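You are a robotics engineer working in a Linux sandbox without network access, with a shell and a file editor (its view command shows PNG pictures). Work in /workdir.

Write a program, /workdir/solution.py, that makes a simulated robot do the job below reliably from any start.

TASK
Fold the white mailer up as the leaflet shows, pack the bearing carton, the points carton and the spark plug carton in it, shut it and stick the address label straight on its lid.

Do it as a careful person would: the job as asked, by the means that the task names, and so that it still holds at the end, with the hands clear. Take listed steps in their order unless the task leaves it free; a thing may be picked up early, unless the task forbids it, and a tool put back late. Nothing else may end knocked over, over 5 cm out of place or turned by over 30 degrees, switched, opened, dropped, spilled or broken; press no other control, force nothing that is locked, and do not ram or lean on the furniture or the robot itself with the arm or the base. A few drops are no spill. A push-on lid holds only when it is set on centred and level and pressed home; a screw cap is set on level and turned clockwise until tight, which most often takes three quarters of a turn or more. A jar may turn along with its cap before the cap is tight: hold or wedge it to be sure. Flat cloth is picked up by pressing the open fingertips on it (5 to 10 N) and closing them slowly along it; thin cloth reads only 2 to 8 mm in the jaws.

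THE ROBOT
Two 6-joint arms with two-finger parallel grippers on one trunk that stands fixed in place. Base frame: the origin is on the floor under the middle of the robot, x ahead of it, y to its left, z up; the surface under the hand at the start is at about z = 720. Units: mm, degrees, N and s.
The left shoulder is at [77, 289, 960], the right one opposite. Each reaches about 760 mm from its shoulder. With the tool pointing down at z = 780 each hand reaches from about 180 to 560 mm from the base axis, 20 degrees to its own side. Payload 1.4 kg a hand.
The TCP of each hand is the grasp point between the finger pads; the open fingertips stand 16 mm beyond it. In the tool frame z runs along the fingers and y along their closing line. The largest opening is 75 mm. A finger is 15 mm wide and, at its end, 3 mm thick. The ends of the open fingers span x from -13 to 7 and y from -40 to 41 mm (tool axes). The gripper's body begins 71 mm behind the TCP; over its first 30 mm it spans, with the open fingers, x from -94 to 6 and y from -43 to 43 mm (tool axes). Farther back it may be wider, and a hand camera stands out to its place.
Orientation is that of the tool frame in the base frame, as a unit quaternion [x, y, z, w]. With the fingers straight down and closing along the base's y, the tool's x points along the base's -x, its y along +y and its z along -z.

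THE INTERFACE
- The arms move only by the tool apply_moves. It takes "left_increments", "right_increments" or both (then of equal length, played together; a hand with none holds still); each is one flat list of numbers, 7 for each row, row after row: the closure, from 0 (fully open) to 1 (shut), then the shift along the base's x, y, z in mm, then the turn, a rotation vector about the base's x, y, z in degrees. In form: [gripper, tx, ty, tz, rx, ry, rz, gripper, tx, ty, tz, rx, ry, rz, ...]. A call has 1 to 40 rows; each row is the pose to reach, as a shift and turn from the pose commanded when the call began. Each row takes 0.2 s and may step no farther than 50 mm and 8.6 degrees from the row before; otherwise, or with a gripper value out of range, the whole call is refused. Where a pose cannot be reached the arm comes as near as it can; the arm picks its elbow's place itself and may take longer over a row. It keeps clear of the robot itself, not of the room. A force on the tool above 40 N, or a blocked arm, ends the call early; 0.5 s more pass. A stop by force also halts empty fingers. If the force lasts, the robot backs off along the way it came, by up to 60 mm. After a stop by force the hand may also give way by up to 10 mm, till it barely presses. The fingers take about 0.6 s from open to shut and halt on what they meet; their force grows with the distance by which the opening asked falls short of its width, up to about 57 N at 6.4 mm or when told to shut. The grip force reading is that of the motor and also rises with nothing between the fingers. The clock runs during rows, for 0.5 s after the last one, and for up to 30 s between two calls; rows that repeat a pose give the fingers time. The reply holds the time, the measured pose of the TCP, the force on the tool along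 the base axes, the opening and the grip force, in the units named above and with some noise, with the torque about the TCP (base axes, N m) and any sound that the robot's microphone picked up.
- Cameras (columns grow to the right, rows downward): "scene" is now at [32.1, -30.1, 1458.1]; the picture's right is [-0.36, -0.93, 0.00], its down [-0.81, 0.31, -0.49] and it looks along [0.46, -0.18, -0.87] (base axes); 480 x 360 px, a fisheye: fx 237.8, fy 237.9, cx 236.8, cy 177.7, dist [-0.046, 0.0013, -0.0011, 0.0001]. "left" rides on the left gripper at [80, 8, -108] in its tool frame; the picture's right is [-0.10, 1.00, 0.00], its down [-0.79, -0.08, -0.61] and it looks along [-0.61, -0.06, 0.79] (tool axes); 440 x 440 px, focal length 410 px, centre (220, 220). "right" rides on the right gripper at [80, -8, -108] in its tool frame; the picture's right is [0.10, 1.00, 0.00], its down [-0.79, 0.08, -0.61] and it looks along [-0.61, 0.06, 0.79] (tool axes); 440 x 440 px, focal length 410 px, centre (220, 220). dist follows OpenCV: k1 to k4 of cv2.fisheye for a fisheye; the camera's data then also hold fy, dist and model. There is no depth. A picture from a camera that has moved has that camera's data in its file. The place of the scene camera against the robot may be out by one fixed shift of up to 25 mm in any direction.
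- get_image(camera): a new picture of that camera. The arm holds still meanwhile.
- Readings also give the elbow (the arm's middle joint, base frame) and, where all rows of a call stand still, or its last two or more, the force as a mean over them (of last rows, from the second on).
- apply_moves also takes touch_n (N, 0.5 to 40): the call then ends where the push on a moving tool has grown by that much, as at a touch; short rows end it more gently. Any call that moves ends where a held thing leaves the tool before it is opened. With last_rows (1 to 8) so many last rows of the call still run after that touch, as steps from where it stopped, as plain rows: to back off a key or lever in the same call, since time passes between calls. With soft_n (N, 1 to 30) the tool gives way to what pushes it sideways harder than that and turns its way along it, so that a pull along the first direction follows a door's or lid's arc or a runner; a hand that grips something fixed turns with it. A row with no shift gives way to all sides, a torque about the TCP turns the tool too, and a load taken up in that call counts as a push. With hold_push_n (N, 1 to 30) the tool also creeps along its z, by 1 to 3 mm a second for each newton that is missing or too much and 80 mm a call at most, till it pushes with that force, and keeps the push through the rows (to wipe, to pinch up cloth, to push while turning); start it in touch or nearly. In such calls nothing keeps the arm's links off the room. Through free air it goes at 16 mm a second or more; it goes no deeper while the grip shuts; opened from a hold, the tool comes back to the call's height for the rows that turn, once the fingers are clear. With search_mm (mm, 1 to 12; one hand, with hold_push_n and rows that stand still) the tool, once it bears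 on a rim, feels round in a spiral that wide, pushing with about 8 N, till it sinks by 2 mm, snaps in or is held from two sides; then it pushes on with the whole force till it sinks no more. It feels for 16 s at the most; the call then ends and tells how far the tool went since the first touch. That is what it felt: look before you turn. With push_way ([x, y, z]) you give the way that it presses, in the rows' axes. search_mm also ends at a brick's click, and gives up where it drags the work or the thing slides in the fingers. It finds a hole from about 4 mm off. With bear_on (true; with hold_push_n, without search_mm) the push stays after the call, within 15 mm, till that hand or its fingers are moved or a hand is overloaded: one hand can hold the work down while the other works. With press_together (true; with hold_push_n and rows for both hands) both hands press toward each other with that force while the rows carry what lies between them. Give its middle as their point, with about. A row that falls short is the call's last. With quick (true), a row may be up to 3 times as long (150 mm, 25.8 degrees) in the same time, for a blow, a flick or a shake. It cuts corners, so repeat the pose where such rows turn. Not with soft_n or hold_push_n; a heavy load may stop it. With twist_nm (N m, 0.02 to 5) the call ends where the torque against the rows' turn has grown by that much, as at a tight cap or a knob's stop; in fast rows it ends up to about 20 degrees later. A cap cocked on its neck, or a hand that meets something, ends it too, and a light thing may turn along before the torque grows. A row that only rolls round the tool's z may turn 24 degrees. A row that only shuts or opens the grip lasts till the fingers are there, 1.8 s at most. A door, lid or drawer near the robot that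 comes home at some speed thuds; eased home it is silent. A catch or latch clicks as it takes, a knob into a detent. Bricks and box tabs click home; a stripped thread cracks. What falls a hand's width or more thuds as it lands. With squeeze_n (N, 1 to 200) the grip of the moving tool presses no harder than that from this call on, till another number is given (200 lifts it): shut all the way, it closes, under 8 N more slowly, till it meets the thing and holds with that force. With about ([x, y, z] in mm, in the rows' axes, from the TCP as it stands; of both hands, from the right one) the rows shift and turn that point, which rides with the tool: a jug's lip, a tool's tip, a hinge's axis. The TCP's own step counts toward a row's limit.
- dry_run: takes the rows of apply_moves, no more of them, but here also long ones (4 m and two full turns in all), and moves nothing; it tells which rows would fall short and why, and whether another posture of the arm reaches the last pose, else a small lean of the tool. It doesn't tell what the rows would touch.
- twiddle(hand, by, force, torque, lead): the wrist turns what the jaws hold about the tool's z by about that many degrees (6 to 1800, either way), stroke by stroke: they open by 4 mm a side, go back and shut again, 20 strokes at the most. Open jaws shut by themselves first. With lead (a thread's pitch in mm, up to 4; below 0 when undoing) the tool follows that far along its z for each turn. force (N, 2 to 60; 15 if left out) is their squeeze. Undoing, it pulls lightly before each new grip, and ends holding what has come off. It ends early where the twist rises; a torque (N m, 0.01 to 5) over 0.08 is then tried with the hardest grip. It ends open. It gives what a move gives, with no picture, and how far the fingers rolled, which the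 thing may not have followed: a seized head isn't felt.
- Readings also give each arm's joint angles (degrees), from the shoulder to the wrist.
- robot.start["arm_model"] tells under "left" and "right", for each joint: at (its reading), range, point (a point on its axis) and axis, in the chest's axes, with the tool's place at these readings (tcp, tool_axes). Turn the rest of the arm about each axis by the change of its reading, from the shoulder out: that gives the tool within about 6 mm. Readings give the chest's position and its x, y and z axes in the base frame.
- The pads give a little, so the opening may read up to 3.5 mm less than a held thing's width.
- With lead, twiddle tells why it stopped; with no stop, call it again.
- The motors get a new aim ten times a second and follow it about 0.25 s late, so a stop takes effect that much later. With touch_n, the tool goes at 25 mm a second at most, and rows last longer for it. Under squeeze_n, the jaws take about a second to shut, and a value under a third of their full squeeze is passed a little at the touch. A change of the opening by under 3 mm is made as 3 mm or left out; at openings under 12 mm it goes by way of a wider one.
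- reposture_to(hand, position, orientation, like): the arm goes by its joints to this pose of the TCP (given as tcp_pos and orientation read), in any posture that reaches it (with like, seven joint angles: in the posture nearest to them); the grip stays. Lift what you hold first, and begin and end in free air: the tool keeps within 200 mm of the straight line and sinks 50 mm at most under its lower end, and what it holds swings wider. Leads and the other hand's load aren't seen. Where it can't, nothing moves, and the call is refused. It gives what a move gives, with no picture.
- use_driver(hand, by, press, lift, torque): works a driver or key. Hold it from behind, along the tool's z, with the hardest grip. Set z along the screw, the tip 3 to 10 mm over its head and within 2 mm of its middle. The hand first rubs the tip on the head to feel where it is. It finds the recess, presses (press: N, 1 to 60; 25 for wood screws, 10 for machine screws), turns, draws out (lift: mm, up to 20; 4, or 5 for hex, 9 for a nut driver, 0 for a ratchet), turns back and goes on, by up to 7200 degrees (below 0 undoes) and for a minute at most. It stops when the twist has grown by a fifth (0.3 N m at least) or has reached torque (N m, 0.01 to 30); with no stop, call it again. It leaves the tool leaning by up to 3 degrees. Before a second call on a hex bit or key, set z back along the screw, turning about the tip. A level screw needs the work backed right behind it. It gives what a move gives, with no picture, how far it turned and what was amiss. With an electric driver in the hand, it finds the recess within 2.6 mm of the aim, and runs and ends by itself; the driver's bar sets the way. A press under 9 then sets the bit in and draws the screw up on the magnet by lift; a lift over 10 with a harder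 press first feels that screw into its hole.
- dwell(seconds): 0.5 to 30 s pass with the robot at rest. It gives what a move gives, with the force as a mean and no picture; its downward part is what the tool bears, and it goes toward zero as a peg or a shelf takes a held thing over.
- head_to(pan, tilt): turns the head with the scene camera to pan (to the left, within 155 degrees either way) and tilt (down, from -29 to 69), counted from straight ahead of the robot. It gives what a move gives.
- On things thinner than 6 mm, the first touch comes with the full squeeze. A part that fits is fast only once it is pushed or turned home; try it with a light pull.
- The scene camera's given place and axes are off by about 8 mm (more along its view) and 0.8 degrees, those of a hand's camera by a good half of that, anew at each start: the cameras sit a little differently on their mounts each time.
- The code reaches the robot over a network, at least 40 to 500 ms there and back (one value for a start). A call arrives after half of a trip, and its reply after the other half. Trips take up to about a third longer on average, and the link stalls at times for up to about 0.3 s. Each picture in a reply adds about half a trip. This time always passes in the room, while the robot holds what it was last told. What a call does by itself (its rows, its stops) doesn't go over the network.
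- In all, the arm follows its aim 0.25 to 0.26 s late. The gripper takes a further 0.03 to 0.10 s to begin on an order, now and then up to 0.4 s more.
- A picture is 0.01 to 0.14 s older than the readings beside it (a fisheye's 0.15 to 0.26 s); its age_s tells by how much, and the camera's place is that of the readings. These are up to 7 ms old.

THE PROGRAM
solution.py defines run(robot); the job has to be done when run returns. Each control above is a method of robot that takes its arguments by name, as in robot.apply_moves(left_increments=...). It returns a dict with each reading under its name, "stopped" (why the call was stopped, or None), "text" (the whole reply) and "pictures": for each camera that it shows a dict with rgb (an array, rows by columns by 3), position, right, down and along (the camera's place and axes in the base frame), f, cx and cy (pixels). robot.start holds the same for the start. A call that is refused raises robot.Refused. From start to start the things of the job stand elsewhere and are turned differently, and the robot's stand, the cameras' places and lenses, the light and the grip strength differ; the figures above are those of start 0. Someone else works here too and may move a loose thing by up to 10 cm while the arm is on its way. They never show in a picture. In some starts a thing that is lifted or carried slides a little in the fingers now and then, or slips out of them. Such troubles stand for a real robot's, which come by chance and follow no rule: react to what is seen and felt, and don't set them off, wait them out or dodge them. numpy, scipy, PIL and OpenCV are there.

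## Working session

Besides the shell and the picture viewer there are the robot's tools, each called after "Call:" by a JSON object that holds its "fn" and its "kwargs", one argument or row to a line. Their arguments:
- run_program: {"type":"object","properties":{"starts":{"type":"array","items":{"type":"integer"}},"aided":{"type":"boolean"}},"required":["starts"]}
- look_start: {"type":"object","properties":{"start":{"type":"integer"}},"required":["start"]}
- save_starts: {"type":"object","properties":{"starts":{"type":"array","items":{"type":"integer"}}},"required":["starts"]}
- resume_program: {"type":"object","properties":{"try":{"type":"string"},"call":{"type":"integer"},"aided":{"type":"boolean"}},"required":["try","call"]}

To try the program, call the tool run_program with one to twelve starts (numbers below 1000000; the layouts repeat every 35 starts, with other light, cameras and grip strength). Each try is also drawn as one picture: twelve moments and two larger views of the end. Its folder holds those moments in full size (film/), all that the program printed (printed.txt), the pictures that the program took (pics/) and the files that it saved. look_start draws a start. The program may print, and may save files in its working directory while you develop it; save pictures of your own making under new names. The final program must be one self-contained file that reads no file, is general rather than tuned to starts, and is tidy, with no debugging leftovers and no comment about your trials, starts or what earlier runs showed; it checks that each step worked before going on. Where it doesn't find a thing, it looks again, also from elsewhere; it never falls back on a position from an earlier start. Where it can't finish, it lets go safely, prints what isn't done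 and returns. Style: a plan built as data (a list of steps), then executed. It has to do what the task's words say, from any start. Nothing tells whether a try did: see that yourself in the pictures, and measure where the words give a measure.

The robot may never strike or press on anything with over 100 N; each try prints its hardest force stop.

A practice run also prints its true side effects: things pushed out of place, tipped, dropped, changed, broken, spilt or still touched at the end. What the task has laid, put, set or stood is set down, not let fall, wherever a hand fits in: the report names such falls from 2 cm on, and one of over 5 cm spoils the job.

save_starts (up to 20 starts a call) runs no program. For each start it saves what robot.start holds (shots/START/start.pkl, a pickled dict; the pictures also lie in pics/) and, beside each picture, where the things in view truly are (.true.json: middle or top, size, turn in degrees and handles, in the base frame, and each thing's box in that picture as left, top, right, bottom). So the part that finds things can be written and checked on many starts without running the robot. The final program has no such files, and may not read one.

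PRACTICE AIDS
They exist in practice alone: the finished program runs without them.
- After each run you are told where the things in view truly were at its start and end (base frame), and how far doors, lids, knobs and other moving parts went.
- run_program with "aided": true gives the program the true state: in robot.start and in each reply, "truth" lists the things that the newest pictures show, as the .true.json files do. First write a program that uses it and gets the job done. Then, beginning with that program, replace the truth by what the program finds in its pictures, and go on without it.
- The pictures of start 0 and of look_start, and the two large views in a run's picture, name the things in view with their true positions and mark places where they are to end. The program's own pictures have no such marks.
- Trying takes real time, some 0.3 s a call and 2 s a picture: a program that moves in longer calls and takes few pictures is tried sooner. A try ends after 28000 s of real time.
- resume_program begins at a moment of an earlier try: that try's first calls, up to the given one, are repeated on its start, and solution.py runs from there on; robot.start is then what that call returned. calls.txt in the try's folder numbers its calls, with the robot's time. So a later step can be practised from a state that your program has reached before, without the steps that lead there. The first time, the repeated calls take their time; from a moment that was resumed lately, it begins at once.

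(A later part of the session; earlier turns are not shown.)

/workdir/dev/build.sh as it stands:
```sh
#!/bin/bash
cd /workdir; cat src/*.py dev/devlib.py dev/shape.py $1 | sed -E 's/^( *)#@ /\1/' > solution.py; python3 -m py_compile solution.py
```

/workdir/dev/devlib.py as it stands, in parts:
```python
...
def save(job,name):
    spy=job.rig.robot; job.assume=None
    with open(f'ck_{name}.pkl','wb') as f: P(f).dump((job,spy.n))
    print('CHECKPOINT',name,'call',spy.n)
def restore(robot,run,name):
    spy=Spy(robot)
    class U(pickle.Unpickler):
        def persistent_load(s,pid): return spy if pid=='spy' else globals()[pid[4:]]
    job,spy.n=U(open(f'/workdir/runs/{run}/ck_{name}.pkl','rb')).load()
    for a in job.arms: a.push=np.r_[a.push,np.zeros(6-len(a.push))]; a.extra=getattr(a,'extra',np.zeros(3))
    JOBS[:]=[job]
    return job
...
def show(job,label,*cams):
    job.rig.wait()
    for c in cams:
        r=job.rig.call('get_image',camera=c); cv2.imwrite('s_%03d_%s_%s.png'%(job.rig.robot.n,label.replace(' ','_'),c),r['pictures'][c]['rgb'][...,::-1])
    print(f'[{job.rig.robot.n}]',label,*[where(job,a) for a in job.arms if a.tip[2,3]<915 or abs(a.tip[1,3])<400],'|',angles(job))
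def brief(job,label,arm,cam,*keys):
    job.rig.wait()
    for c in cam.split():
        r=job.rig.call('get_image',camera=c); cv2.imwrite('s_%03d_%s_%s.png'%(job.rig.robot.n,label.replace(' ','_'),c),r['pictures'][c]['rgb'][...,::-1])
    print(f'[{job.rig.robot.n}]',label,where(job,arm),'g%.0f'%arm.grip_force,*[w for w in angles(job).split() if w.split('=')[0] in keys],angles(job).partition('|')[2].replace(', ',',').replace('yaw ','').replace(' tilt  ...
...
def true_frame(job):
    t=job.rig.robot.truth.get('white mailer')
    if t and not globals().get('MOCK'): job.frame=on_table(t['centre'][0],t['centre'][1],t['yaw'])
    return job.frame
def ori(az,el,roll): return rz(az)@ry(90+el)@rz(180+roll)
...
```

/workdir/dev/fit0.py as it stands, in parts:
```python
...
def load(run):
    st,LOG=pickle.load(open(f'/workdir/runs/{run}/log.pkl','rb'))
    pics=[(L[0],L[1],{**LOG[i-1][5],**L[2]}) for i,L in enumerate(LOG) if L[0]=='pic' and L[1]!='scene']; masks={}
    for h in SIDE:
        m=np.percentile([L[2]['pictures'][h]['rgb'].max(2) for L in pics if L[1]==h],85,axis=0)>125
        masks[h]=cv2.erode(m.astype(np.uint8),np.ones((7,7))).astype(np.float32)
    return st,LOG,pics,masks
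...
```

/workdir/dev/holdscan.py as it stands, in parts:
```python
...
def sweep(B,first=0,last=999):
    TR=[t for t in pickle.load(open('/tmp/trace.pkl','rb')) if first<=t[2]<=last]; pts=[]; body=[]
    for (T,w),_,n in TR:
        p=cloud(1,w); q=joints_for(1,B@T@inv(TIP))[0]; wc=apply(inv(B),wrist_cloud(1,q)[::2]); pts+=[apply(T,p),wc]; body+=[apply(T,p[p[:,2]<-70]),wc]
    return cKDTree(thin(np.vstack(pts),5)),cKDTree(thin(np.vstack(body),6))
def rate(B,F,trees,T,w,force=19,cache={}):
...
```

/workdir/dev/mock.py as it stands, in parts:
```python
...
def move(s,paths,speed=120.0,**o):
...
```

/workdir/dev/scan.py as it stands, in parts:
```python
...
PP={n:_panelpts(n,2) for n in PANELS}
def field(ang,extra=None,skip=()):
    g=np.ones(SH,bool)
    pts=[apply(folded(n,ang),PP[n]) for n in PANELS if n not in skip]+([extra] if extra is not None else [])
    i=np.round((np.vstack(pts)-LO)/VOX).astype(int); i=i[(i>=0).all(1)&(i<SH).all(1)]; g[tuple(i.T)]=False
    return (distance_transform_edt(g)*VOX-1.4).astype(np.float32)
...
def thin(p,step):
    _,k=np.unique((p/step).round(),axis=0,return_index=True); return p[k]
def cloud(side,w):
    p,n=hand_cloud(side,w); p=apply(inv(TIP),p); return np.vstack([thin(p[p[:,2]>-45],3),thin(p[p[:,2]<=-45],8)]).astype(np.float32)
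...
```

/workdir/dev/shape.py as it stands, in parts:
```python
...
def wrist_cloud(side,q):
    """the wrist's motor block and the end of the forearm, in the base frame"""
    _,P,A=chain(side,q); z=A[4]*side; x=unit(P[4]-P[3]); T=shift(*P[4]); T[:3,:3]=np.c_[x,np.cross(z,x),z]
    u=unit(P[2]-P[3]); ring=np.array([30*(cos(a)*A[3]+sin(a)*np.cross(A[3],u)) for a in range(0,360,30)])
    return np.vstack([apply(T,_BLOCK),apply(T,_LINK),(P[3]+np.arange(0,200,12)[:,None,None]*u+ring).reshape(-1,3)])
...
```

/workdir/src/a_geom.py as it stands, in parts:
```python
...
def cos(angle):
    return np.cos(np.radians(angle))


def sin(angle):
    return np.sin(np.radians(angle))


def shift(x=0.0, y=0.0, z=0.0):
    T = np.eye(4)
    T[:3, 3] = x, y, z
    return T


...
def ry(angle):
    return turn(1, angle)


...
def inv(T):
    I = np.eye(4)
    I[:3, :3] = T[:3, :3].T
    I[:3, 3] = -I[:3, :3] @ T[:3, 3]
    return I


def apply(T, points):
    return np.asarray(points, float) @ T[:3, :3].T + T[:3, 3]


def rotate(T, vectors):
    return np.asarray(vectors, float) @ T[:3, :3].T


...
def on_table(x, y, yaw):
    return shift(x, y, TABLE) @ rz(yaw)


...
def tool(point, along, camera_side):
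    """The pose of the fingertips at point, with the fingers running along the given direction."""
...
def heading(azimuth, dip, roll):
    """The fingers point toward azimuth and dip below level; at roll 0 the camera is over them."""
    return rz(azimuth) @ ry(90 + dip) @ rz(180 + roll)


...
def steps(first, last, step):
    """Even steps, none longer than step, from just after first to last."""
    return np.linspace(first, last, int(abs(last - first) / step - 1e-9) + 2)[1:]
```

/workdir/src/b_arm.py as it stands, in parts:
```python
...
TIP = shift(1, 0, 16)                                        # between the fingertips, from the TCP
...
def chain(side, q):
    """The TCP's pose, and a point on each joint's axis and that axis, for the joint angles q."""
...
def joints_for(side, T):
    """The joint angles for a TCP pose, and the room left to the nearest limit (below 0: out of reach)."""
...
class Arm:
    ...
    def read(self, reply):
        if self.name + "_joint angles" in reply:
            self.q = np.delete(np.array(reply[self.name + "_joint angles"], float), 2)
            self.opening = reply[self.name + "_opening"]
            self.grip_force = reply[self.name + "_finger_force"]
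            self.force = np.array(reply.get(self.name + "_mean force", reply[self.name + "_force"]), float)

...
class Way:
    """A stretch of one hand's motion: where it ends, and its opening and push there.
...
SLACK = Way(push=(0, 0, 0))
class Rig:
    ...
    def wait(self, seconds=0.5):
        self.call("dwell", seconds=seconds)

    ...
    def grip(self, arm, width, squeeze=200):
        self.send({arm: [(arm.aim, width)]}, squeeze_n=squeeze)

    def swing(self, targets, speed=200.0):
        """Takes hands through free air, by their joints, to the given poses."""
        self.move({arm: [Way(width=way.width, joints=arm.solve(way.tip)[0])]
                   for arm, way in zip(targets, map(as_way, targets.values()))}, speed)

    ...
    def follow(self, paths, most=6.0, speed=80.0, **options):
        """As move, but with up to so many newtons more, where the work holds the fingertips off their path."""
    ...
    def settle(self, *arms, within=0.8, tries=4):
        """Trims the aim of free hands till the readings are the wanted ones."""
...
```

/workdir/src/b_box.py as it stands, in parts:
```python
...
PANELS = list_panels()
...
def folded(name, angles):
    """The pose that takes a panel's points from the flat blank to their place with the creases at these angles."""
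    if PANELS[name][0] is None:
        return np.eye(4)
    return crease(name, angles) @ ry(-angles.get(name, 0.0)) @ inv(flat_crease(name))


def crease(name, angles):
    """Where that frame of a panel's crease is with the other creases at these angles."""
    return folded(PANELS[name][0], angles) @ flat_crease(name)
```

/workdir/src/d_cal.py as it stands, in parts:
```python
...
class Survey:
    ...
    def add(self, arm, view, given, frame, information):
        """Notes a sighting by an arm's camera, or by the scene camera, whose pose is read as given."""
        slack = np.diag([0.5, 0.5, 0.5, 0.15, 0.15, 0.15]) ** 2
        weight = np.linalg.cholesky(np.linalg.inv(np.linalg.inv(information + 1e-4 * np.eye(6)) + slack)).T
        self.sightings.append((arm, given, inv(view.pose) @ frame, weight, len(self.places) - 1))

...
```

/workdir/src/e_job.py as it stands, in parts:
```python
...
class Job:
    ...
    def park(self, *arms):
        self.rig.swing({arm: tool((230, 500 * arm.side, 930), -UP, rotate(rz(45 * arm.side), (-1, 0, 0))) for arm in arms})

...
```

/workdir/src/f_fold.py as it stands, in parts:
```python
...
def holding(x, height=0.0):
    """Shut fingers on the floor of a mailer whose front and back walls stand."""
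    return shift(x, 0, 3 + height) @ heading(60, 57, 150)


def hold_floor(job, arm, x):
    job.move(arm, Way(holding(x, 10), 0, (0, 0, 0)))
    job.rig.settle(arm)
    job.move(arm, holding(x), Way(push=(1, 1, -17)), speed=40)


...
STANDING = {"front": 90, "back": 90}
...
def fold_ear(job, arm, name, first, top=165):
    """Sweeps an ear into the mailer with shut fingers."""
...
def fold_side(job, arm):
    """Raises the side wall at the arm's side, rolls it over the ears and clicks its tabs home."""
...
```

```bash
cd /workdir; cat > /tmp/hs.py <<'E'
exec(open('/workdir/dev/holdscan.py').read())
B=on_table(425,15,-90)
# mirror the trace: the working hand is the right one here
TR=pickle.load(open('/tmp/trace.pkl','rb')); M=np.diag([-1,1,1,1.]); N=np.diag([1,-1,1,1.])
pickle.dump([[(M@r[0]@N,r[1]),(M@l[0]@N,l[1]),n] for l,r,n in TR],open('/tmp/trace.pkl','wb'))
B=on_table(425,-15,-90)
ang={'front':90,'back':90,'right outer':90,'right top':80,'right inner':100,'right front ear':90,'right back ear':90}
F=field(ang)
for name,(a,b) in dict(ears=(7,14),side=(18,60)).items():
    trees=sweep(B,a,b); out=[]
    for x in (0,15,30,45,60):
      for az in range(90,181,15):
        for el in (50,57,64,71,78):
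          for roll in range(-180,180,30):
            r=rate(B,F,trees,shift(x,0,3)@ori(az,el,roll),0)
            if r: out.append((min(r[0]*2,r[1],r[2]-25,(11.5-r[3])*6,r[4]*1.5),x,az,el,roll,r))
    out.sort(reverse=True); print(name)
    for x in (0,15,30,45,60): print([o for o in out if o[1]==x][:3])
E
python3 /tmp/hs.py
```

```text
ears
[(np.float64(-1.8000000000000043), 0, 120, 57, -150, (9, 32, 32, np.float64(11.8), 62)), (np.float64(-20.400000000000002), 0, 120, 50, -150, (6, 39, 39, np.float64(14.9), 54)), (-23, 0, 90, 57, -180, (13, 2, 2, np.float64(8.3), 66))]
[(np.float64(-1.8000000000000043), 15, 120, 57, -150, (9, 46, 46, np.float64(11.8), 59)), (-18, 15, 105, 57, -180, (6, 7, 7, np.float64(10.2), 64)), (-23, 15, 90, 64, -180, (6, 1, 2, np.float64(6.1), 72))]
[(-2, 30, 105, 57, -180, (6, 23, 23, np.float64(10.3), 61)), (-12, 30, 90, 64, -180, (6, 12, 13, np.float64(6.3), 72)), (-21, 30, 135, 78, 120, (4, 1, 4, np.float64(4.0), 53))]
[(1, 45, 90, 64, -180, (4, 26, 26, np.float64(6.4), 69)), (-14, 45, 135, 78, 120, (4, 10, 11, np.float64(3.9), 51))]
[(-1, 60, 135, 78, 120, (4, 22, 24, np.float64(4.0), 50))]
side
[(-16, 0, 120, 57, -150, (9, 9, 9, np.float64(11.8), 62)), (np.float64(-20.400000000000002), 0, 120, 50, -150, (6, 26, 26, np.float64(14.9), 54)), (-23, 0, 105, 57, -180, (6, 1, 2, np.float64(10.1), 67))]
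[(-3, 15, 120, 57, -150, (9, 22, 22, np.float64(11.8), 59)), (-22, 15, 105, 57, -180, (6, 3, 3, np.float64(10.2), 64)), (-23, 15, 90, 64, -180, (6, 2, 2, np.float64(6.1), 72))]
[(-19, 30, 105, 57, -180, (6, 6, 6, np.float64(10.3), 61)), (-22, 30, 90, 64, -180, (6, 3, 3, np.float64(6.3), 72)), (-23, 30, 90, 57, -180, (13, 2, 2, np.float64(8.7), 65))]
[(-23, 45, 135, 78, 120, (4, 2, 2, np.float64(3.9), 51)), (-23, 45, 90, 64, -180, (4, 2, 2, np.float64(6.4), 69))]
[(-23, 60, 135, 78, 120, (4, 2, 2, np.float64(4.0), 50))]
```

```bash
cd /workdir; cat > dev/x.py <<'E'
def run(robot):
    job=restore(robot,'057_start18','left')
    rig,L,R=job.rig,job.left,job.right
    job.assume={**STANDING,'left outer':90,'left top':80,'left inner':100,'left front ear':90,'left back ear':90,'right front ear':-41,'right back ear':-13,'right inner':19}
    job.park(L)
    job.move(R,SLACK,holding(-40,10),holding(-20,10),holding(-20,10)@shift(z=-130))
    job.swing(R, shift(-220,50,140)@heading(10,45,70)); show(job,'free','scene'); true_frame(job)
    job.assume={**STANDING,'left outer':90,'left top':80,'left inner':100,'left front ear':90,'left back ear':90,'right front ear':-41,'right back ear':-13,'right inner':19}
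    job.swing(L,Way(holding(-14,10)@shift(z=-130),0)); hold_floor(job,L,-14)
    fold_ear(job,R,'left back ear',-38); fold_ear(job,R,'left front ear',-65); A=dict(job.assume); show(job,'ears','scene'); save(job,'ears2'); job.assume=A
    fold_side(job,R); 
    job.move(L,SLACK,holding(-14,10),holding(-14,10)@shift(z=-130)); job.park(L,R); show(job,'sides','scene'); save(job,'sides')
E
dev/build.sh dev/x.py && python3 dev/mock.py 45 | grep -v '^--\|^[0-9]'
```

```text
  m7 line 1016: [r right back ear:f2@29 5]
  m8 line 1018: [r right back ear:f2@26 3] [r right wing:plate@73 4]
  m9 line 1021: [r right wing:plate@73 2]
  m11 line 1016: [r right front ear:f1@23 2]
  m12 line 1018: [r right front ear:f1@20 0]
  m17 line 1067: [r right inner:f1@29 -1]
  m28 line 1082: cmd 44 plate/plate
```

Call:
{"fn": "resume_program", "kwargs": {
  "try": "057_start18",
  "call": 468,
  "aided": true
}}

```text
start 18: the program ran to its end; ended at 1097 s after 133 calls; force stops 0; side effects: none; picture: runs/058_start18/film.png
truly, at the start (base frame, mm): white mailer middle [434.0, 31.0, 721.0], turned -88.0 degrees; bearing carton middle [612.0, 225.0, 729.0], turned 66.0 degrees; white mailer inside top [438.0, 31.0, 723.0], turned -88.0 degrees; points carton middle [446.0, -271.0, 730.0], turned -70.0 degrees; spark plug carton middle [565.0, 334.0, 732.0], turned -166.0 degrees; address label middle [598.0, -321.0, 795.0], turned -72.0 degrees; white mailer right front ear middle [347.0, -100.0, 721.0], turned to -0.0 degrees (shut 90.0, open 0.0); white mailer front wall middle [342.0, 28.0, 721.0], turned to 0.0 degrees (shut 90.0, open 0.0); white mailer right outer wall middle [438.0, -103.0, 721.0], turned to 0.0 degrees (shut 90.0, open 0.0);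 white mailer right wall top middle [439.0, -137.0, 721.0], turned to 0.0 degrees (shut 90.0, open 0.0); white mailer right inner wall middle [440.0, -171.0, 721.0], turned to 0.0 degrees (shut 90.0, open 0.0); white mailer left front ear middle [339.0, 155.0, 721.0], turned to -0.0 degrees (shut 90.0, open 0.0); white mailer right back ear middle [529.0, -94.0, 721.0], turned to 0.0 degrees (shut 90.0, open 0.0); white mailer left inner wall middle [428.0, 232.0, 721.0], turned to 0.0 degrees (shut 90.0, open 0.0); white mailer back wall middle [526.0, 33.0, 721.0], turned to -0.0 degrees (shut 90.0, open 0.0); white mailer left outer wall middle [430.0, 164.0, 721.0], turned to 0.0 degrees (shut 90.0, open 0.0)
truly, at the end (base frame, mm): white mailer middle [430.0, 14.0, 721.0], turned -89.0 degrees; bearing carton middle [395.0, 443.0, 729.0], turned 40.0 degrees; white mailer inside top [434.0, 15.0, 723.0], turned -89.0 degrees; points carton middle [448.0, -269.0, 730.0], turned -75.0 degrees; spark plug carton middle [565.0, 334.0, 732.0], turned -166.0 degrees; address label middle [598.0, -321.0, 795.0], turned -72.0 degrees
truly, parts that move: white mailer right front ear turns from 90 (shut) to 0 (open) degrees: -0 at the start, -41.4 to 160.6 on the way, 89.9 at the end; white mailer front wall turns from 90 (shut) to 0 (open) degrees: 0 at the start, 0 to 91.3 on the way, 90.7 at the end; white mailer right outer wall turns from 90 (shut) to 0 (open) degrees: 0 at the start, 0 to 90.8 on the way, 89.7 at the end; white mailer right wall top turns from 90 (shut) to 0 (open) degrees: 0 at the start, -0.4 to 98.5 on the way, 79.7 at the end; white mailer right inner wall turns from 90 (shut) to 0 (open) degrees: 0 at the start, 0 to 110.9 on the way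, 99.5 at the end; white mailer left front ear turns from 90 (shut) to 0 (open) degrees: -0 at the start, -0 to 89.6 on the way, 89.6 at the end; white mailer right back ear turns from 90 (shut) to 0 (open) degrees: 0 at the start, -13.4 to 172 on the way, 93.8 at the end; white mailer left inner wall turns from 90 (shut) to 0 (open) degrees: 0 at the start, 0 to 111.1 on the way, 99.5 at the end
r [222.   49.6 138. ] F[-0.6 -2.7  0.2] w0 | bW=88 fW=91 lid=0 RbE=-13 RfE=-41 RinW=19 Rlidwing=0 RoutW=0 RWtop=0 tuck=0 | [427, 15, 721] yaw -89 tilt 0
[502] back ear r [60.9 47.2 34.5] F[ 0.7 -1.3 -1.6] w0 g42 bW=89 fW=91 LfE=90 RbE=172  [428,15,721] -89
[524] front ear r [ 60.7 -45.4  32.5] F[ 0.8 -1.   1.2] w0 g43 bW=89 fW=91 LfE=90 RbE=103 RfE=161  [428,15,721] -89
[528] ears l [-10.    2.4   9.1] F[-3.9 -4.8 25. ] w0 r [166.3 -44.9  93.3] F[-0.3  1.6 -1.2] w0 | bW=89 fW=91 LfE=90 LinW=100 LoutW=90 LWtop=80 lid=0 RbE=103 RfE=96 RinW=19 Rlidwing=-1 RoutW=0 RWtop=0 | [428, 15, 721] yaw -89 tilt 0
CHECKPOINT ears2 call 528
[550] up r [119.5  -0.3  76.7] F[1.  1.1 1.5] w52 g0 bW=89 fW=91 RinW=31 RoutW=91 RWtop=8  [429,15,721] -89
7.0 [-88.1  82.1] [555]  r [111.   -0.3  70.8] F[ 4.4 -0.1  2.6] w51 g0 bW=89 fW=91 RinW=40 RoutW=91 RWtop=18  [429,15,721] -89
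8.5 [-85.4  82.3] [558]  r [108.4  -1.3  71. ] F[ 3.8 -0.1  2.5] w52 g0 bW=89 fW=91 RinW=40 RoutW=91 RWtop=20  [429,15,721] -89
10.0 [-81.6  81.1] [561]  r [103.4  -3.   69.6] F[3.4 0.5 3. ] w52 g0 bW=89 fW=91 RinW=40 RoutW=91 RWtop=26  [429,15,721] -89
11.5 [-73.   81.9] [564]  r [95.6 -8.2 69.6] F[2.3 1.1 2.8] w52 g0 bW=89 fW=91 RinW=40 RoutW=91 RWtop=29  [429,15,721] -89
3.0 [-61.3  61.1] [567]  r [ 85.  -12.   50.6] F[ 4.  -2.6  4.3] w52 g1 bW=89 fW=91 RinW=48 RoutW=91 RWtop=52  [429,15,721] -89
3.0 [-62.9  49.5] [570]  r [85.8 -8.8 40.4] F[ 5.3 -3.2  5.4] w49 g2 bW=89 fW=91 RinW=49 RoutW=91 RWtop=66  [429,15,721] -89
3.0 [-66.8  38. ] [573]  r [87.8 -5.8 31.7] F[ 3.8 -2.8  4.6] w44 g1 bW=89 fW=91 RinW=50 RoutW=91 RWtop=80  [429,15,721] -89
3.0 [-76.6  26.9] [576]  r [92.6 -3.9 24.6] F[ 2.2 -1.9  3.4] w32 g1 bW=89 fW=91 RinW=50 RoutW=90 RWtop=98  [429,15,721] -89
[578] rolled r [92.9 -4.3 24.4] F[ 2.2 -2.1  3.1] w32 g1 bW=89 fW=91 RinW=50 RoutW=90 RWtop=98  [429,15,721] -89
CHECKPOINT rolledright call 578
[586] down8 r [103.8  -2.5  23.5] F[ 0.9 -1.8 12.4] w9 g21 bW=89 fW=91 RinW=105 RoutW=90 RWtop=75  [429,15,721] -89
[589] down14 r [104.7  -1.9  21.8] F[ 0.8 -2.8 16.5] w9 g21 bW=89 fW=91 RinW=104 RoutW=90 RWtop=77  [429,15,721] -89
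   [590] heard: click, click
   [590] TEXT heard: click, click
[592] down20 r [104.4  -1.5  21.1] F[ 0.5 -3.2 22. ] w9 g21 bW=89 fW=91 RinW=101 RoutW=90 RWtop=80  [430,15,721] -89
[597] side done r [100.1 -40.3 104. ] F[-0.8  1.5 -0.4] w30 g0 bW=89 fW=91 RinW=100 RoutW=90 RWtop=80  [430,15,721] -89
[601] sides |  | [430, 14, 721] yaw -89 tilt 0
CHECKPOINT sides call 601
```

```bash
cd /workdir; python3 - <<'E'
import cv2,glob
f=sorted(glob.glob('runs/058_start18/s_*sides*'))[0]
im=cv2.imread(f); cv2.imwrite('v/a.png',cv2.resize(im[40:300,80:420],None,fx=3.5,fy=3.5,interpolation=cv2.INTER_CUBIC))
E
cat runs/058_start18/printed.txt | head -3; python3 - <<'E'
import json
for t in json.load(open('/workdir/shots/18/pics/000_scene.true.json'))['things']:
    if 'mailer ' not in t['name'] or 'inside' in t['name'] or 'lid' in t['name'] or 'tuck' in t['name']: print(t)
E
```

```text
[473] free r [222.   49.6 138. ] F[-0.6 -2.7  0.2] w0 | bW=88 fW=91 lid=0 RbE=-13 RfE=-41 RinW=19 Rlidwing=0 RoutW=0 RWtop=0 tuck=0 | [427, 15, 721] yaw -89 tilt 0
[502] back ear r [60.9 47.2 34.5] F[ 0.7 -1.3 -1.6] w0 g42 bW=89 fW=91 LfE=90 RbE=172  [428,15,721] -89
[524] front ear r [ 60.7 -45.4  32.5] F[ 0.8 -1.   1.2] w0 g43 bW=89 fW=91 LfE=90 RbE=103 RfE=161  [428,15,721] -89
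{'name': 'white mailer', 'centre': [434.0, 31.0, 721.0], 'size': [206.0, 123.0, 3.0], 'yaw': -88.0, 'tilt': 0, 'foot_top_z': [720.0, 723.0], 'box': [210, 128, 271, 164]}
{'name': 'bearing carton', 'centre': [612.0, 225.0, 729.0], 'size': [52.0, 52.0, 18.0], 'yaw': 66.0, 'tilt': 0, 'foot_top_z': [720.0, 738.0], 'box': [187, 92, 206, 110]}
{'name': 'white mailer inside', 'top': [438.0, 31.0, 723.0], 'size': [162.0, 96.0], 'yaw': -88.0}
{'name': 'points carton', 'centre': [446.0, -271.0, 730.0], 'size': [60.0, 40.0, 20.0], 'yaw': -70.0, 'tilt': 0, 'foot_top_z': [720.0, 740.0], 'box': [322, 147, 335, 160]}
{'name': 'spark plug carton', 'centre': [565.0, 334.0, 732.0], 'size': [88.0, 24.0, 24.0], 'yaw': -166.0, 'tilt': 0, 'foot_top_z': [720.0, 744.0], 'box': [163, 98, 172, 120]}
{'name': 'address label', 'centre': [598.0, -321.0, 795.0], 'size': [60.0, 90.0, 0.0], 'yaw': -72.0, 'tilt': 0, 'foot_top_z': [794.0, 796.0], 'box': [329, 100, 351, 123]}
```

View /workdir/v/a.png

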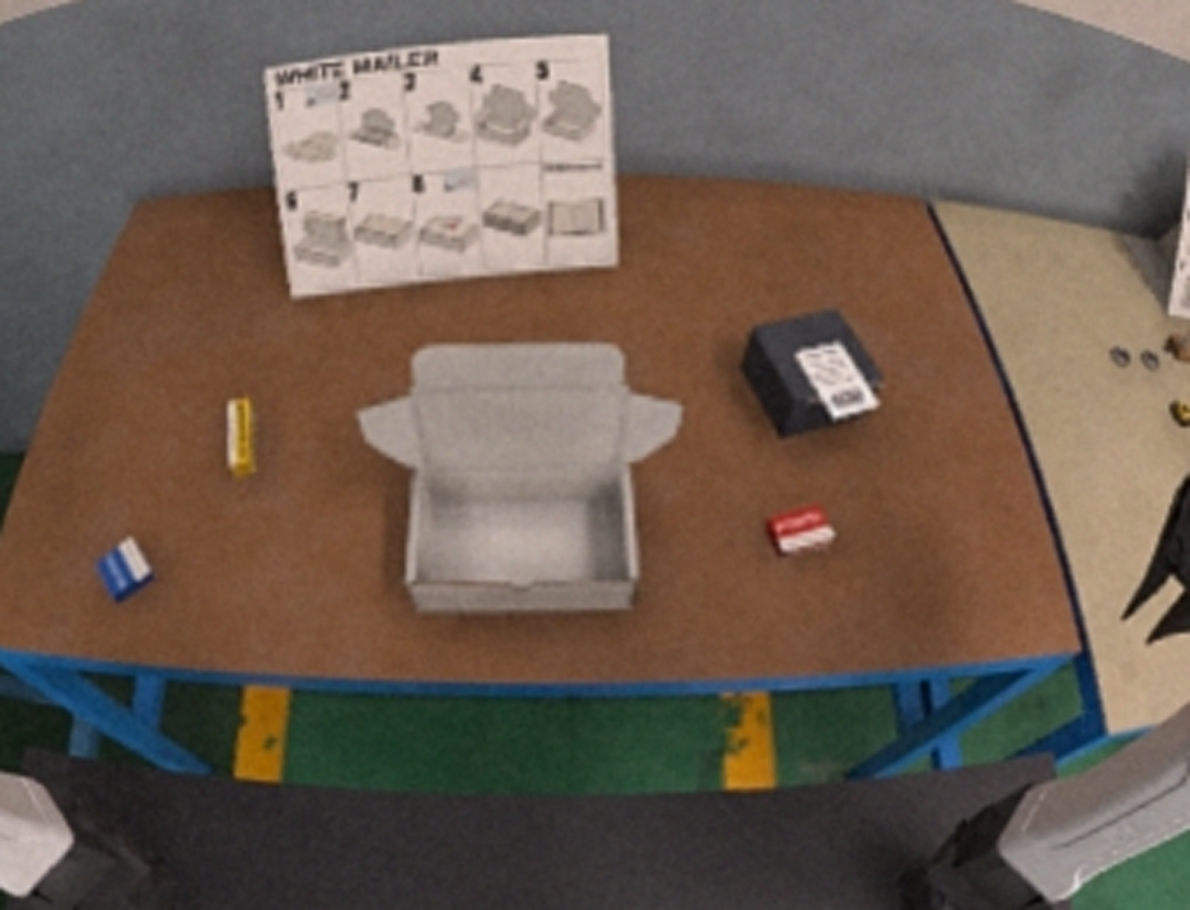

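```bash
cd /workdir; cat > src/g_lid.py <<'E'
# ---------------------------------------------------------------- the lid

TRAY = {**STANDING, **{side + part: angle for side in ("left ", "right ") for part, angle in (
    ("front ear", 90), ("back ear", 90), ("outer", 90), ("top", 80), ("inner", 100))}}


def hold_front(job, arm):
    """Holds the mailer by its front wall."""
    jaws = lambda height=0: shift(-55, -62, 36 + height) @ heading(0, 65, 180)
    job.swing(arm, Way(jaws(70), 40))
    job.move(arm, jaws())
    job.rig.settle(arm)
    job.rig.grip(arm, 0)
    job.move(arm, Way(push=(0, 0, -15)))

    def release():
        job.move(arm, SLACK)
        job.rig.grip(arm, 40)
        job.move(arm, jaws(70))
    return release


def fold_flap(job, arm, panel, along, slant, moment, lid=0):
    """Creases the tuck or a wing: turns it in between the fingers, then squeezes it flat against the lid."""
    hinge = crease(panel, {**TRAY, "lid": lid})
    camera = (0, -1, 0) if "wing" in panel else (1, 0, 0)

    def jaws(a, x, z=0.0):
        return hinge @ ry(-a) @ tool((x, along, z), (-cos(slant), sin(slant), 0), camera)

    def turned(a, share=1.0):
        axis = -hinge[:3, 1]
        radial = hinge[:3, 3] - crease("lid", TRAY)[:3, 3]
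        force = np.zeros(3) if "wing" in panel else -np.cross(axis, radial) / (radial @ radial)
        arm_length = jaws(a, 24)[:3, 3] - apply(hinge, (0, along, 0))
        return Way(jaws(a, 24), 0, share * moment * np.r_[force, axis - np.cross(arm_length, force)])

    #@ nm=panel.replace('left',arm.name); K=('lid','tuck','Llidwing','Rlidwing','fW','bW'); base={**job.assume,'lid':lid}; job.assume=base; TOUCH.add(nm)
    job.swing(arm, Way(jaws(0, 24) @ shift(z=-90), 50))
    job.move(arm, jaws(0, 24))
    job.rig.settle(arm)
    job.rig.grip(arm, 0)
    #@ brief(job,'pinched',arm,arm.name,*K); job.assume=lambda s:{**base,nm:110*s}
    job.follow(arm, *[turned(a, min(1, a / 30)) for a in steps(0, 110, 10)], most=3)
    job.rig.wait(8)
    #@ brief(job,'turned',arm,'scene',*K); job.assume=lambda s:{**base,nm:110-45*s}
    job.move(arm, *[turned(a, (a - 65) / 45) for a in steps(110, 65, 10)])
    #@ job.assume={**base,nm:65}
    job.rig.grip(arm, 24)
    job.move(arm, jaws(65, 24) @ shift(z=-65))
    #@ brief(job,'let go',arm,'',*K)
    job.move(arm, Way(jaws(30, 85, 10), 44), jaws(0, 50, 15))
    job.rig.settle(arm)
    inward = -rotate(hinge, (1, 0, 0)) * moment / 45
    #@ job.assume=lambda s:{**base,nm:65+60*s}
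    job.follow(arm, *[Way(jaws(0, x, 15), push=inward * np.interp(x, (-25, 0, 25), (0.7, 1, 0.3))) for x in steps(25, -25, 7)], most=6)
    #@ brief(job,'astride',arm,arm.name,*K); job.assume=None
    job.move(arm, Way(jaws(0, -25, 2), 14, inward * 0.3), speed=30)
    job.rig.grip(arm, 0)
    job.move(arm, SLACK)
    job.rig.wait(10)
    #@ brief(job,'flat',arm,arm.name,*K)
    job.move(arm, Way(jaws(0, -20, 20), 56), jaws(0, 50, 20), speed=50)
    #@ job.assume={**base,nm:103}; brief(job,'flap done',arm,'scene',*K)


E
cat > dev/x.py <<'E'
def run(robot):
    job=restore(robot,'058_start18','sides')
    rig,L,R=job.rig,job.left,job.right; true_frame(job)
    job.assume=dict(TRAY)
    release=hold_front(job,R)
    fold_flap(job,L,'tuck',55,-35,280); A=job.assume; save(job,'tuck'); job.assume=A
    fold_flap(job,L,'left wing',-200,20,160); A=job.assume; save(job,'wing'); job.assume=A
E
dev/build.sh dev/x.py && python3 dev/mock.py 45 | grep -v '^[0-9]'
```

```text
  m3 line 1121: [r front:f2@16 -1]
  m4 line 1146: [r front:f2@16 -1]
  m5 line 1147: [r front:f2@16 -1]
-- pinched
  m6 line 1151: [r front:f2@16 -1] [r tuck:wrist@160 -1] [l AIMROOM@[  17.   65.  132. -122.   78.   79.] -34] [l ROOM -39] [l tuck:f1@27 -1] UNREACHABLE {'left': (-36, [18.0, 64.0, 133.0, -121.0, 76.0, 81.0])}
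-- turned
  m7 line 1154: [l AIMROOM@[  18.   60.  135. -118.   79.   82.] -30] [l ROOM -35] [r front:f2@16 -1] [r tuck:wrist@159 1] [l tuck:f1@27 -1] UNREACHABLE {'left': (-2, [18.0, 40.0, 144.0, -87.0, 77.0, 89.0])}
  m8 line 1157: [r front:f2@16 -1] [r tuck:wrist@159 1]
-- let go
  m9 line 1159: [r front:f2@16 -1] [r tuck:wrist@159 1]
  m10 line 1163: [r front:f2@16 -1] [r tuck:wrist@161 5] [l lid:f2@-0 6] [l left wing:f2@29 6]
-- astride
-- flat
-- flap done
  m14 line 1146: [r front:f2@16 -1] [l AIMROOM@[-13.  64.  66.  84.  25.  55.] 4] [l ROOM 8]
  m15 line 1147: [r front:f2@16 -1]
-- pinched
  m16 line 1151: cmd 6 link/plate true -20 link/plate [r front:f2@16 -1] [l AIMROOM@[  25.   44.  151.  -81.   95. -181.] -63] [l ROOM -62] [l left wing:f2@24 -1] [l left wing:f1@29 0] UNREACHABLE {'left': (-21, [49.0, 42.0, 123.0, -25.0, 156.0, -139.0])}
-- turned
  m17 line 1154: cmd 20 link/plate true -14 link/plate [l AIMROOM@[  24.   44.  151.  -81.   93. -183.] -65] [l ROOM -62] [r front:f2@16 -1] [l left wing:f2@22 -1] UNREACHABLE {'left': (-64, [25.0, 43.0, 150.0, -80.0, 93.0, -182.0])}
  m18 line 1157: [l AIMROOM@[  24.   41.  155.  -83.   93. -183.] -65] [l ROOM -62] [r front:f2@16 -1] [l DECK 0] UNREACHABLE {'left': (-64, [25.0, 37.0, 166.0, -89.0, 94.0, -182.0])}
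-- let go
  m19 line 1159: [l AIMROOM@[  24.   38.  166.  -90.   92. -183.] -65] [l ROOM -62] [l DECK 0] [r front:f2@16 -1] UNREACHABLE {'left': (-1, [-7.0, 41.0, 123.0, -7.0, 24.0, 116.0])}
  m20 line 1163: [r front:f2@16 -1] [l lid:f2@1 6]
-- astride
-- flat
-- flap done
```

```bash
cd /workdir; cat > dev/lidscan.py <<'E'
exec(open('/workdir/dev/scan.py').read())
from functools import lru_cache
TRAY={'front':90,'back':90,**{s+p:a for s in('left ','right ') for p,a in(('front ear',90),('back ear',90),('outer',90),('top',80),('inner',100))}}
@lru_cache(None)
def tree(ang,skip): 
    a={**TRAY,**dict(ang)}; return cKDTree(np.vstack([apply(folded(n,a),PP[n]) for n in PANELS if n not in skip and 'ear' not in n]))
@lru_cache(None)
def hc(side,w): p=cloud(side,w); return thin(p[p[:,2]<-8],5)
def check(side,B,T,w,ang,skip=(),load=None):
    q,room=joints_for(side,B@T@inv(TIP))
    if room<0: return room,-9
    P=chain(side,q)[1]; h=apply(T,hc(side,w)); hb=apply(B,h)
    if (P[4][0]<205 and P[4][2]<975) or ((hb[:,0]<165)&(hb[:,2]>800)&(hb[:,2]<920)).any(): return -1,-9
    h=np.vstack([h,apply(inv(B),wrist_cloud(side,q)[::4])])
    return room,min(tree(tuple(sorted(ang.items())),tuple(skip)).query(h,distance_upper_bound=30)[0].min()-1.4,h[:,2].min(),25)
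E
cat > /tmp/s1.py <<'E'
exec(open('/workdir/dev/lidscan.py').read())
import itertools
for B in (on_table(425,15,-90),on_table(425,-60,-90)):
  for panel,alongs,other in (('tuck',(60,),{}),('left wing',(-205,),{}),('left wing',(-195,),{'tuck':103})):
    out=[]
    for along,slant,cam,l0,l1 in itertools.product(alongs,range(-80,81,10),(1,-1),(-20,0,20,40),(-40,-20,0,20)):
        if panel!='tuck' and (l1>l0 or slant<-20): continue
        res=(99,99)
        for a in (110,0,55,85,25):
            ang={**other,'lid':round(l0+(l1-l0)*a/110),panel:a}
            T=crease(panel,{**TRAY,**ang})@ry(-a)@tool((26,along,0),(-cos(slant),sin(slant),0),(cam*sin(slant),cam*cos(slant),0))
            res=np.minimum(res,check(1,B,T,3,ang,(panel,)))
            if min(res)<2: break
        out.append((round(min(res[0]/2,res[1])),slant,cam,l0,l1,res.round().tolist()))
    out.sort(reverse=True); print(B[:2,3],panel,other); [print('  ',o) for o in out[:7]]; print('  lid0:',[o for o in out if o[3]==o[4]==0][:2])
E
time python3 /tmp/s1.py
```

```text
[425.  15.] tuck {}
   (22, 0, 1, 40, -40, [45.0, 25.0])
   (21, -10, 1, 40, -40, [42.0, 25.0])
   (21, -10, 1, 20, -40, [42.0, 25.0])
   (19, 10, 1, 40, -40, [38.0, 25.0])
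   (18, -20, 1, 40, -40, [36.0, 25.0])
   (18, -20, 1, 20, -40, [36.0, 25.0])
   (17, 0, 1, 20, -40, [34.0, 25.0])
  lid0: [(-9, -70, -1, 0, 0, [-14.0, -9.0]), (-9, -80, -1, 0, 0, [-4.0, -9.0])]
[425.  15.] left wing {}
   (15, 30, 1, 20, -20, [30.0, 25.0])
   (14, 40, 1, 40, -20, [27.0, 14.0])
   (14, 40, 1, 20, 0, [33.0, 14.0])
   (14, 40, 1, 20, -20, [39.0, 14.0])
   (14, 40, 1, 0, 0, [39.0, 14.0])
   (14, 40, 1, 0, -20, [39.0, 14.0])
   (14, 30, 1, 0, 0, [28.0, 25.0])
  lid0: [(14, 40, 1, 0, 0, [39.0, 14.0]), (14, 30, 1, 0, 0, [28.0, 25.0])]
[425.  15.] left wing {'tuck': 103}
   (0, 10, 1, 40, 0, [23.0, -0.0])
   (0, 10, 1, 40, -20, [36.0, -0.0])
   (0, 10, 1, 40, -40, [50.0, -0.0])
   (0, 10, 1, 20, 0, [23.0, -0.0])
   (0, 10, 1, 20, -20, [36.0, -0.0])
   (0, 10, 1, 20, -40, [50.0, -0.0])
   (0, 10, 1, 0, 0, [23.0, -0.0])
  lid0: [(0, 10, 1, 0, 0, [23.0, -0.0]), (-1, 80, 1, 0, 0, [27.0, -1.0])]
[425. -60.] tuck {}
   (23, -10, 1, 40, -40, [45.0, 25.0])
   (22, 0, 1, 40, -40, [43.0, 25.0])
   (21, -20, 1, 40, -40, [42.0, 25.0])
   (21, -20, 1, 20, -40, [42.0, 25.0])
   (19, -30, 1, 40, -40, [37.0, 25.0])
   (19, -30, 1, 20, -40, [37.0, 25.0])
   (18, -10, 1, 20, -40, [37.0, 25.0])
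  lid0: [(-1, -80, -1, 0, 0, [4.0, -1.0]), (-9, -60, -1, 0, 0, [-15.0, -9.0])]
[425. -60.] left wing {}
   (18, 30, 1, 20, -20, [37.0, 25.0])
   (17, 30, 1, 20, 0, [33.0, 25.0])
   (15, 30, 1, 0, 0, [31.0, 25.0])
   (15, 30, 1, 0, -20, [31.0, 25.0])
   (14, 40, 1, 40, 0, [29.0, 14.0])
   (14, 40, 1, 20, 0, [42.0, 14.0])
   (14, 40, 1, 0, 0, [41.0, 14.0])
  lid0: [(15, 30, 1, 0, 0, [31.0, 25.0]), (14, 40, 1, 0, 0, [41.0, 14.0])]
[425. -60.] left wing {'tuck': 103}
   (0, 40, -1, 40, 0, [4.0, 0.0])
   (0, 40, -1, 40, -20, [0.0, 0.0])
   (0, 40, -1, 20, 0, [4.0, 0.0])
   (0, 40, -1, 20, -20, [0.0, 0.0])
   (0, 40, -1, 0, 0, [4.0, 0.0])
   (0, 40, -1, 0, -20, [0.0, 0.0])
   (0, 40, -1, -20, -20, [0.0, 0.0])
  lid0: [(0, 40, -1, 0, 0, [4.0, 0.0]), (0, 30, -1, 0, 0, [1.0, 3.0])]
real	0m6.565s
user	0m5.828s
sys	0m0.179s
```

```bash
cd /workdir; cat > /tmp/s2.py <<'E'
exec(open('/workdir/dev/lidscan.py').read())
import itertools
for B in (on_table(425,15,-90),on_table(425,-60,-90),on_table(425,80,-90)):
  for panel,alongs,other in (('tuck',(40,),{'left wing':63,'right wing':63}),('left wing',(-190,),{'tuck':103})):
    for lid in (-20,0,20,35):
      out=[]
      for along,slant,cam,tilt in itertools.product(alongs,range(-80,81,10),(1,-1),(0,15,30)):
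        res=(99,99)
        for x,w,a in ((45,44,63),(10,44,80),(-25,44,125),(-25,8,176)):
            ang={**other,'lid':lid,panel:a}
            T=crease(panel,{**TRAY,**ang})@shift(x,0,w/2-5)@ry(-tilt*(w>10))@tool((0,along,0),(-cos(slant),sin(slant),0),(cam*sin(slant),cam*cos(slant),0))
            res=np.minimum(res,check(1,B,T,w,ang,(panel,'lid')))
            if min(res)<2: break
        out.append((round(min(res[0]/2,res[1])),slant,cam,tilt,res.round().tolist()))
      out.sort(reverse=True); print(B[:2,3],panel,lid,out[:3],[o for o in out if o[3]==0][:2])
E
time python3 /tmp/s2.py
```

```text
[425.  15.] tuck -20 [(6, -60, 1, 30, [11.0, 6.0]), (6, -60, 1, 15, [11.0, 6.0]), (2, -50, -1, 30, [14.0, 2.0])] [(0, -70, 1, 0, [12.0, 0.0]), (0, -80, 1, 0, [9.0, -0.0])]
[425.  15.] tuck 0 [(19, -40, 1, 30, [39.0, 22.0]), (19, -40, 1, 15, [39.0, 22.0]), (15, -30, 1, 30, [30.0, 25.0])] [(14, -40, 1, 0, [27.0, 22.0]), (14, -50, 1, 0, [37.0, 14.0])]
[425.  15.] tuck 20 [(25, -10, 1, 15, [51.0, 25.0]), (25, -20, 1, 15, [54.0, 25.0]), (25, -20, 1, 0, [49.0, 25.0])] [(25, -20, 1, 0, [49.0, 25.0]), (25, -30, 1, 0, [57.0, 25.0])]
[425.  15.] tuck 35 [(25, 0, 1, 0, [55.0, 25.0]), (25, -10, 1, 0, [57.0, 25.0]), (24, 0, 1, 15, [47.0, 25.0])] [(25, 0, 1, 0, [55.0, 25.0]), (25, -10, 1, 0, [57.0, 25.0])]
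[425.  15.] left wing -20 [(5, 30, -1, 0, [11.0, 21.0]), (5, 20, -1, 0, [11.0, 25.0]), (4, 40, -1, 0, [9.0, 14.0])] [(5, 30, -1, 0, [11.0, 21.0]), (5, 20, -1, 0, [11.0, 25.0])]
[425.  15.] left wing 0 [(9, 40, -1, 0, [17.0, 14.0]), (9, 30, -1, 0, [18.0, 21.0]), (8, 20, -1, 0, [15.0, 25.0])] [(9, 40, -1, 0, [17.0, 14.0]), (9, 30, -1, 0, [18.0, 21.0])]
[425.  15.] left wing 20 [(9, 40, -1, 0, [17.0, 14.0]), (9, 30, -1, 0, [18.0, 21.0]), (8, 20, -1, 0, [16.0, 23.0])] [(9, 40, -1, 0, [17.0, 14.0]), (9, 30, -1, 0, [18.0, 21.0])]
[425.  15.] left wing 35 [(9, 40, -1, 0, [18.0, 14.0]), (9, 30, -1, 0, [19.0, 16.0]), (8, 20, -1, 0, [15.0, 9.0])] [(9, 40, -1, 0, [18.0, 14.0]), (9, 30, -1, 0, [19.0, 16.0])]
[425. -60.] tuck -20 [(4, -60, 1, 30, [9.0, 6.0]), (4, -60, 1, 15, [9.0, 6.0]), (1, -20, -1, 30, [2.0, 25.0])] [(0, -50, -1, 0, [1.0, 25.0]), (0, -70, 1, 0, [20.0, 0.0])]
[425. -60.] tuck 0 [(20, -40, 1, 30, [40.0, 22.0]), (20, -40, 1, 15, [40.0, 22.0]), (14, -40, 1, 0, [29.0, 22.0])] [(14, -40, 1, 0, [29.0, 22.0]), (14, -50, 1, 0, [43.0, 14.0])]
[425. -60.] tuck 20 [(25, -20, 1, 30, [55.0, 25.0]), (25, -20, 1, 15, [55.0, 25.0]), (25, -30, 1, 15, [60.0, 25.0])] [(25, -30, 1, 0, [57.0, 25.0]), (23, -20, 1, 0, [46.0, 25.0])]
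[425. -60.] tuck 35 [(25, -10, 1, 15, [52.0, 25.0]), (25, -10, 1, 0, [59.0, 25.0]), (25, -20, 1, 15, [51.0, 25.0])] [(25, -10, 1, 0, [59.0, 25.0]), (25, -20, 1, 0, [63.0, 25.0])]
[425. -60.] left wing -20 [(6, 0, 1, 15, [11.0, 8.0]), (5, 0, 1, 30, [11.0, 5.0]), (3, 50, -1, 0, [6.0, 7.0])] [(3, 50, -1, 0, [6.0, 7.0]), (3, 10, 1, 0, [8.0, 3.0])]
[425. -60.] left wing 0 [(3, 10, 1, 0, [10.0, 3.0]), (2, 80, 1, 15, [25.0, 2.0]), (2, 50, -1, 0, [4.0, 7.0])] [(3, 10, 1, 0, [10.0, 3.0]), (2, 50, -1, 0, [4.0, 7.0])]
[425. -60.] left wing 20 [(3, 10, 1, 0, [13.0, 3.0]), (2, 80, 1, 15, [61.0, 2.0]), (2, 50, -1, 0, [4.0, 7.0])] [(3, 10, 1, 0, [13.0, 3.0]), (2, 50, -1, 0, [4.0, 7.0])]
[425. -60.] left wing 35 [(3, 50, -1, 0, [6.0, 7.0]), (3, 40, -1, 0, [7.0, 14.0]), (3, 30, -1, 0, [6.0, 16.0])] [(3, 50, -1, 0, [6.0, 7.0]), (3, 40, -1, 0, [7.0, 14.0])]
[425.  80.] tuck -20 [(2, -50, -1, 30, [26.0, 2.0]), (1, -30, -1, 15, [2.0, 25.0]), (1, -70, -1, 0, [1.0, 16.0])] [(1, -70, -1, 0, [1.0, 16.0]), (-1, -80, -1, 0, [6.0, -1.0])]
[425.  80.] tuck 0 [(17, -40, 1, 30, [34.0, 22.0]), (17, -40, 1, 15, [34.0, 22.0]), (15, -30, 1, 30, [29.0, 25.0])] [(14, -50, 1, 0, [27.0, 14.0]), (11, -40, 1, 0, [22.0, 22.0])]
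[425.  80.] tuck 20 [(25, -10, 1, 15, [51.0, 25.0]), (25, -20, 1, 0, [50.0, 25.0]), (25, -30, 1, 0, [49.0, 25.0])] [(25, -20, 1, 0, [50.0, 25.0]), (25, -30, 1, 0, [49.0, 25.0])]
[425.  80.] tuck 35 [(25, 10, 1, 0, [51.0, 25.0]), (25, 0, 1, 0, [53.0, 25.0]), (23, -10, 1, 0, [45.0, 25.0])] [(25, 10, 1, 0, [51.0, 25.0]), (25, 0, 1, 0, [53.0, 25.0])]
[425.  80.] left wing -20 [(3, 40, -1, 15, [6.0, 11.0]), (3, 30, -1, 15, [5.0, 19.0]), (1, 70, 1, 30, [1.0, 8.0])] [(-9, 80, -1, 0, [-15.0, -9.0]), (-9, 70, -1, 0, [-9.0, -9.0])]
[425.  80.] left wing 0 [(14, 40, -1, 0, [29.0, 14.0]), (12, 30, -1, 0, [23.0, 21.0]), (7, 50, -1, 0, [28.0, 7.0])] [(14, 40, -1, 0, [29.0, 14.0]), (12, 30, -1, 0, [23.0, 21.0])]
[425.  80.] left wing 20 [(14, 40, -1, 0, [32.0, 14.0]), (13, 30, -1, 0, [26.0, 21.0]), (8, 20, -1, 0, [17.0, 23.0])] [(14, 40, -1, 0, [32.0, 14.0]), (13, 30, -1, 0, [26.0, 21.0])]
[425.  80.] left wing 35 [(14, 40, -1, 0, [31.0, 14.0]), (11, 30, -1, 0, [22.0, 16.0]), (7, 50, -1, 0, [28.0, 7.0])] [(14, 40, -1, 0, [31.0, 14.0]), (11, 30, -1, 0, [22.0, 16.0])]
real	0m5.363s
user	0m5.247s
sys	0m0.082s
```

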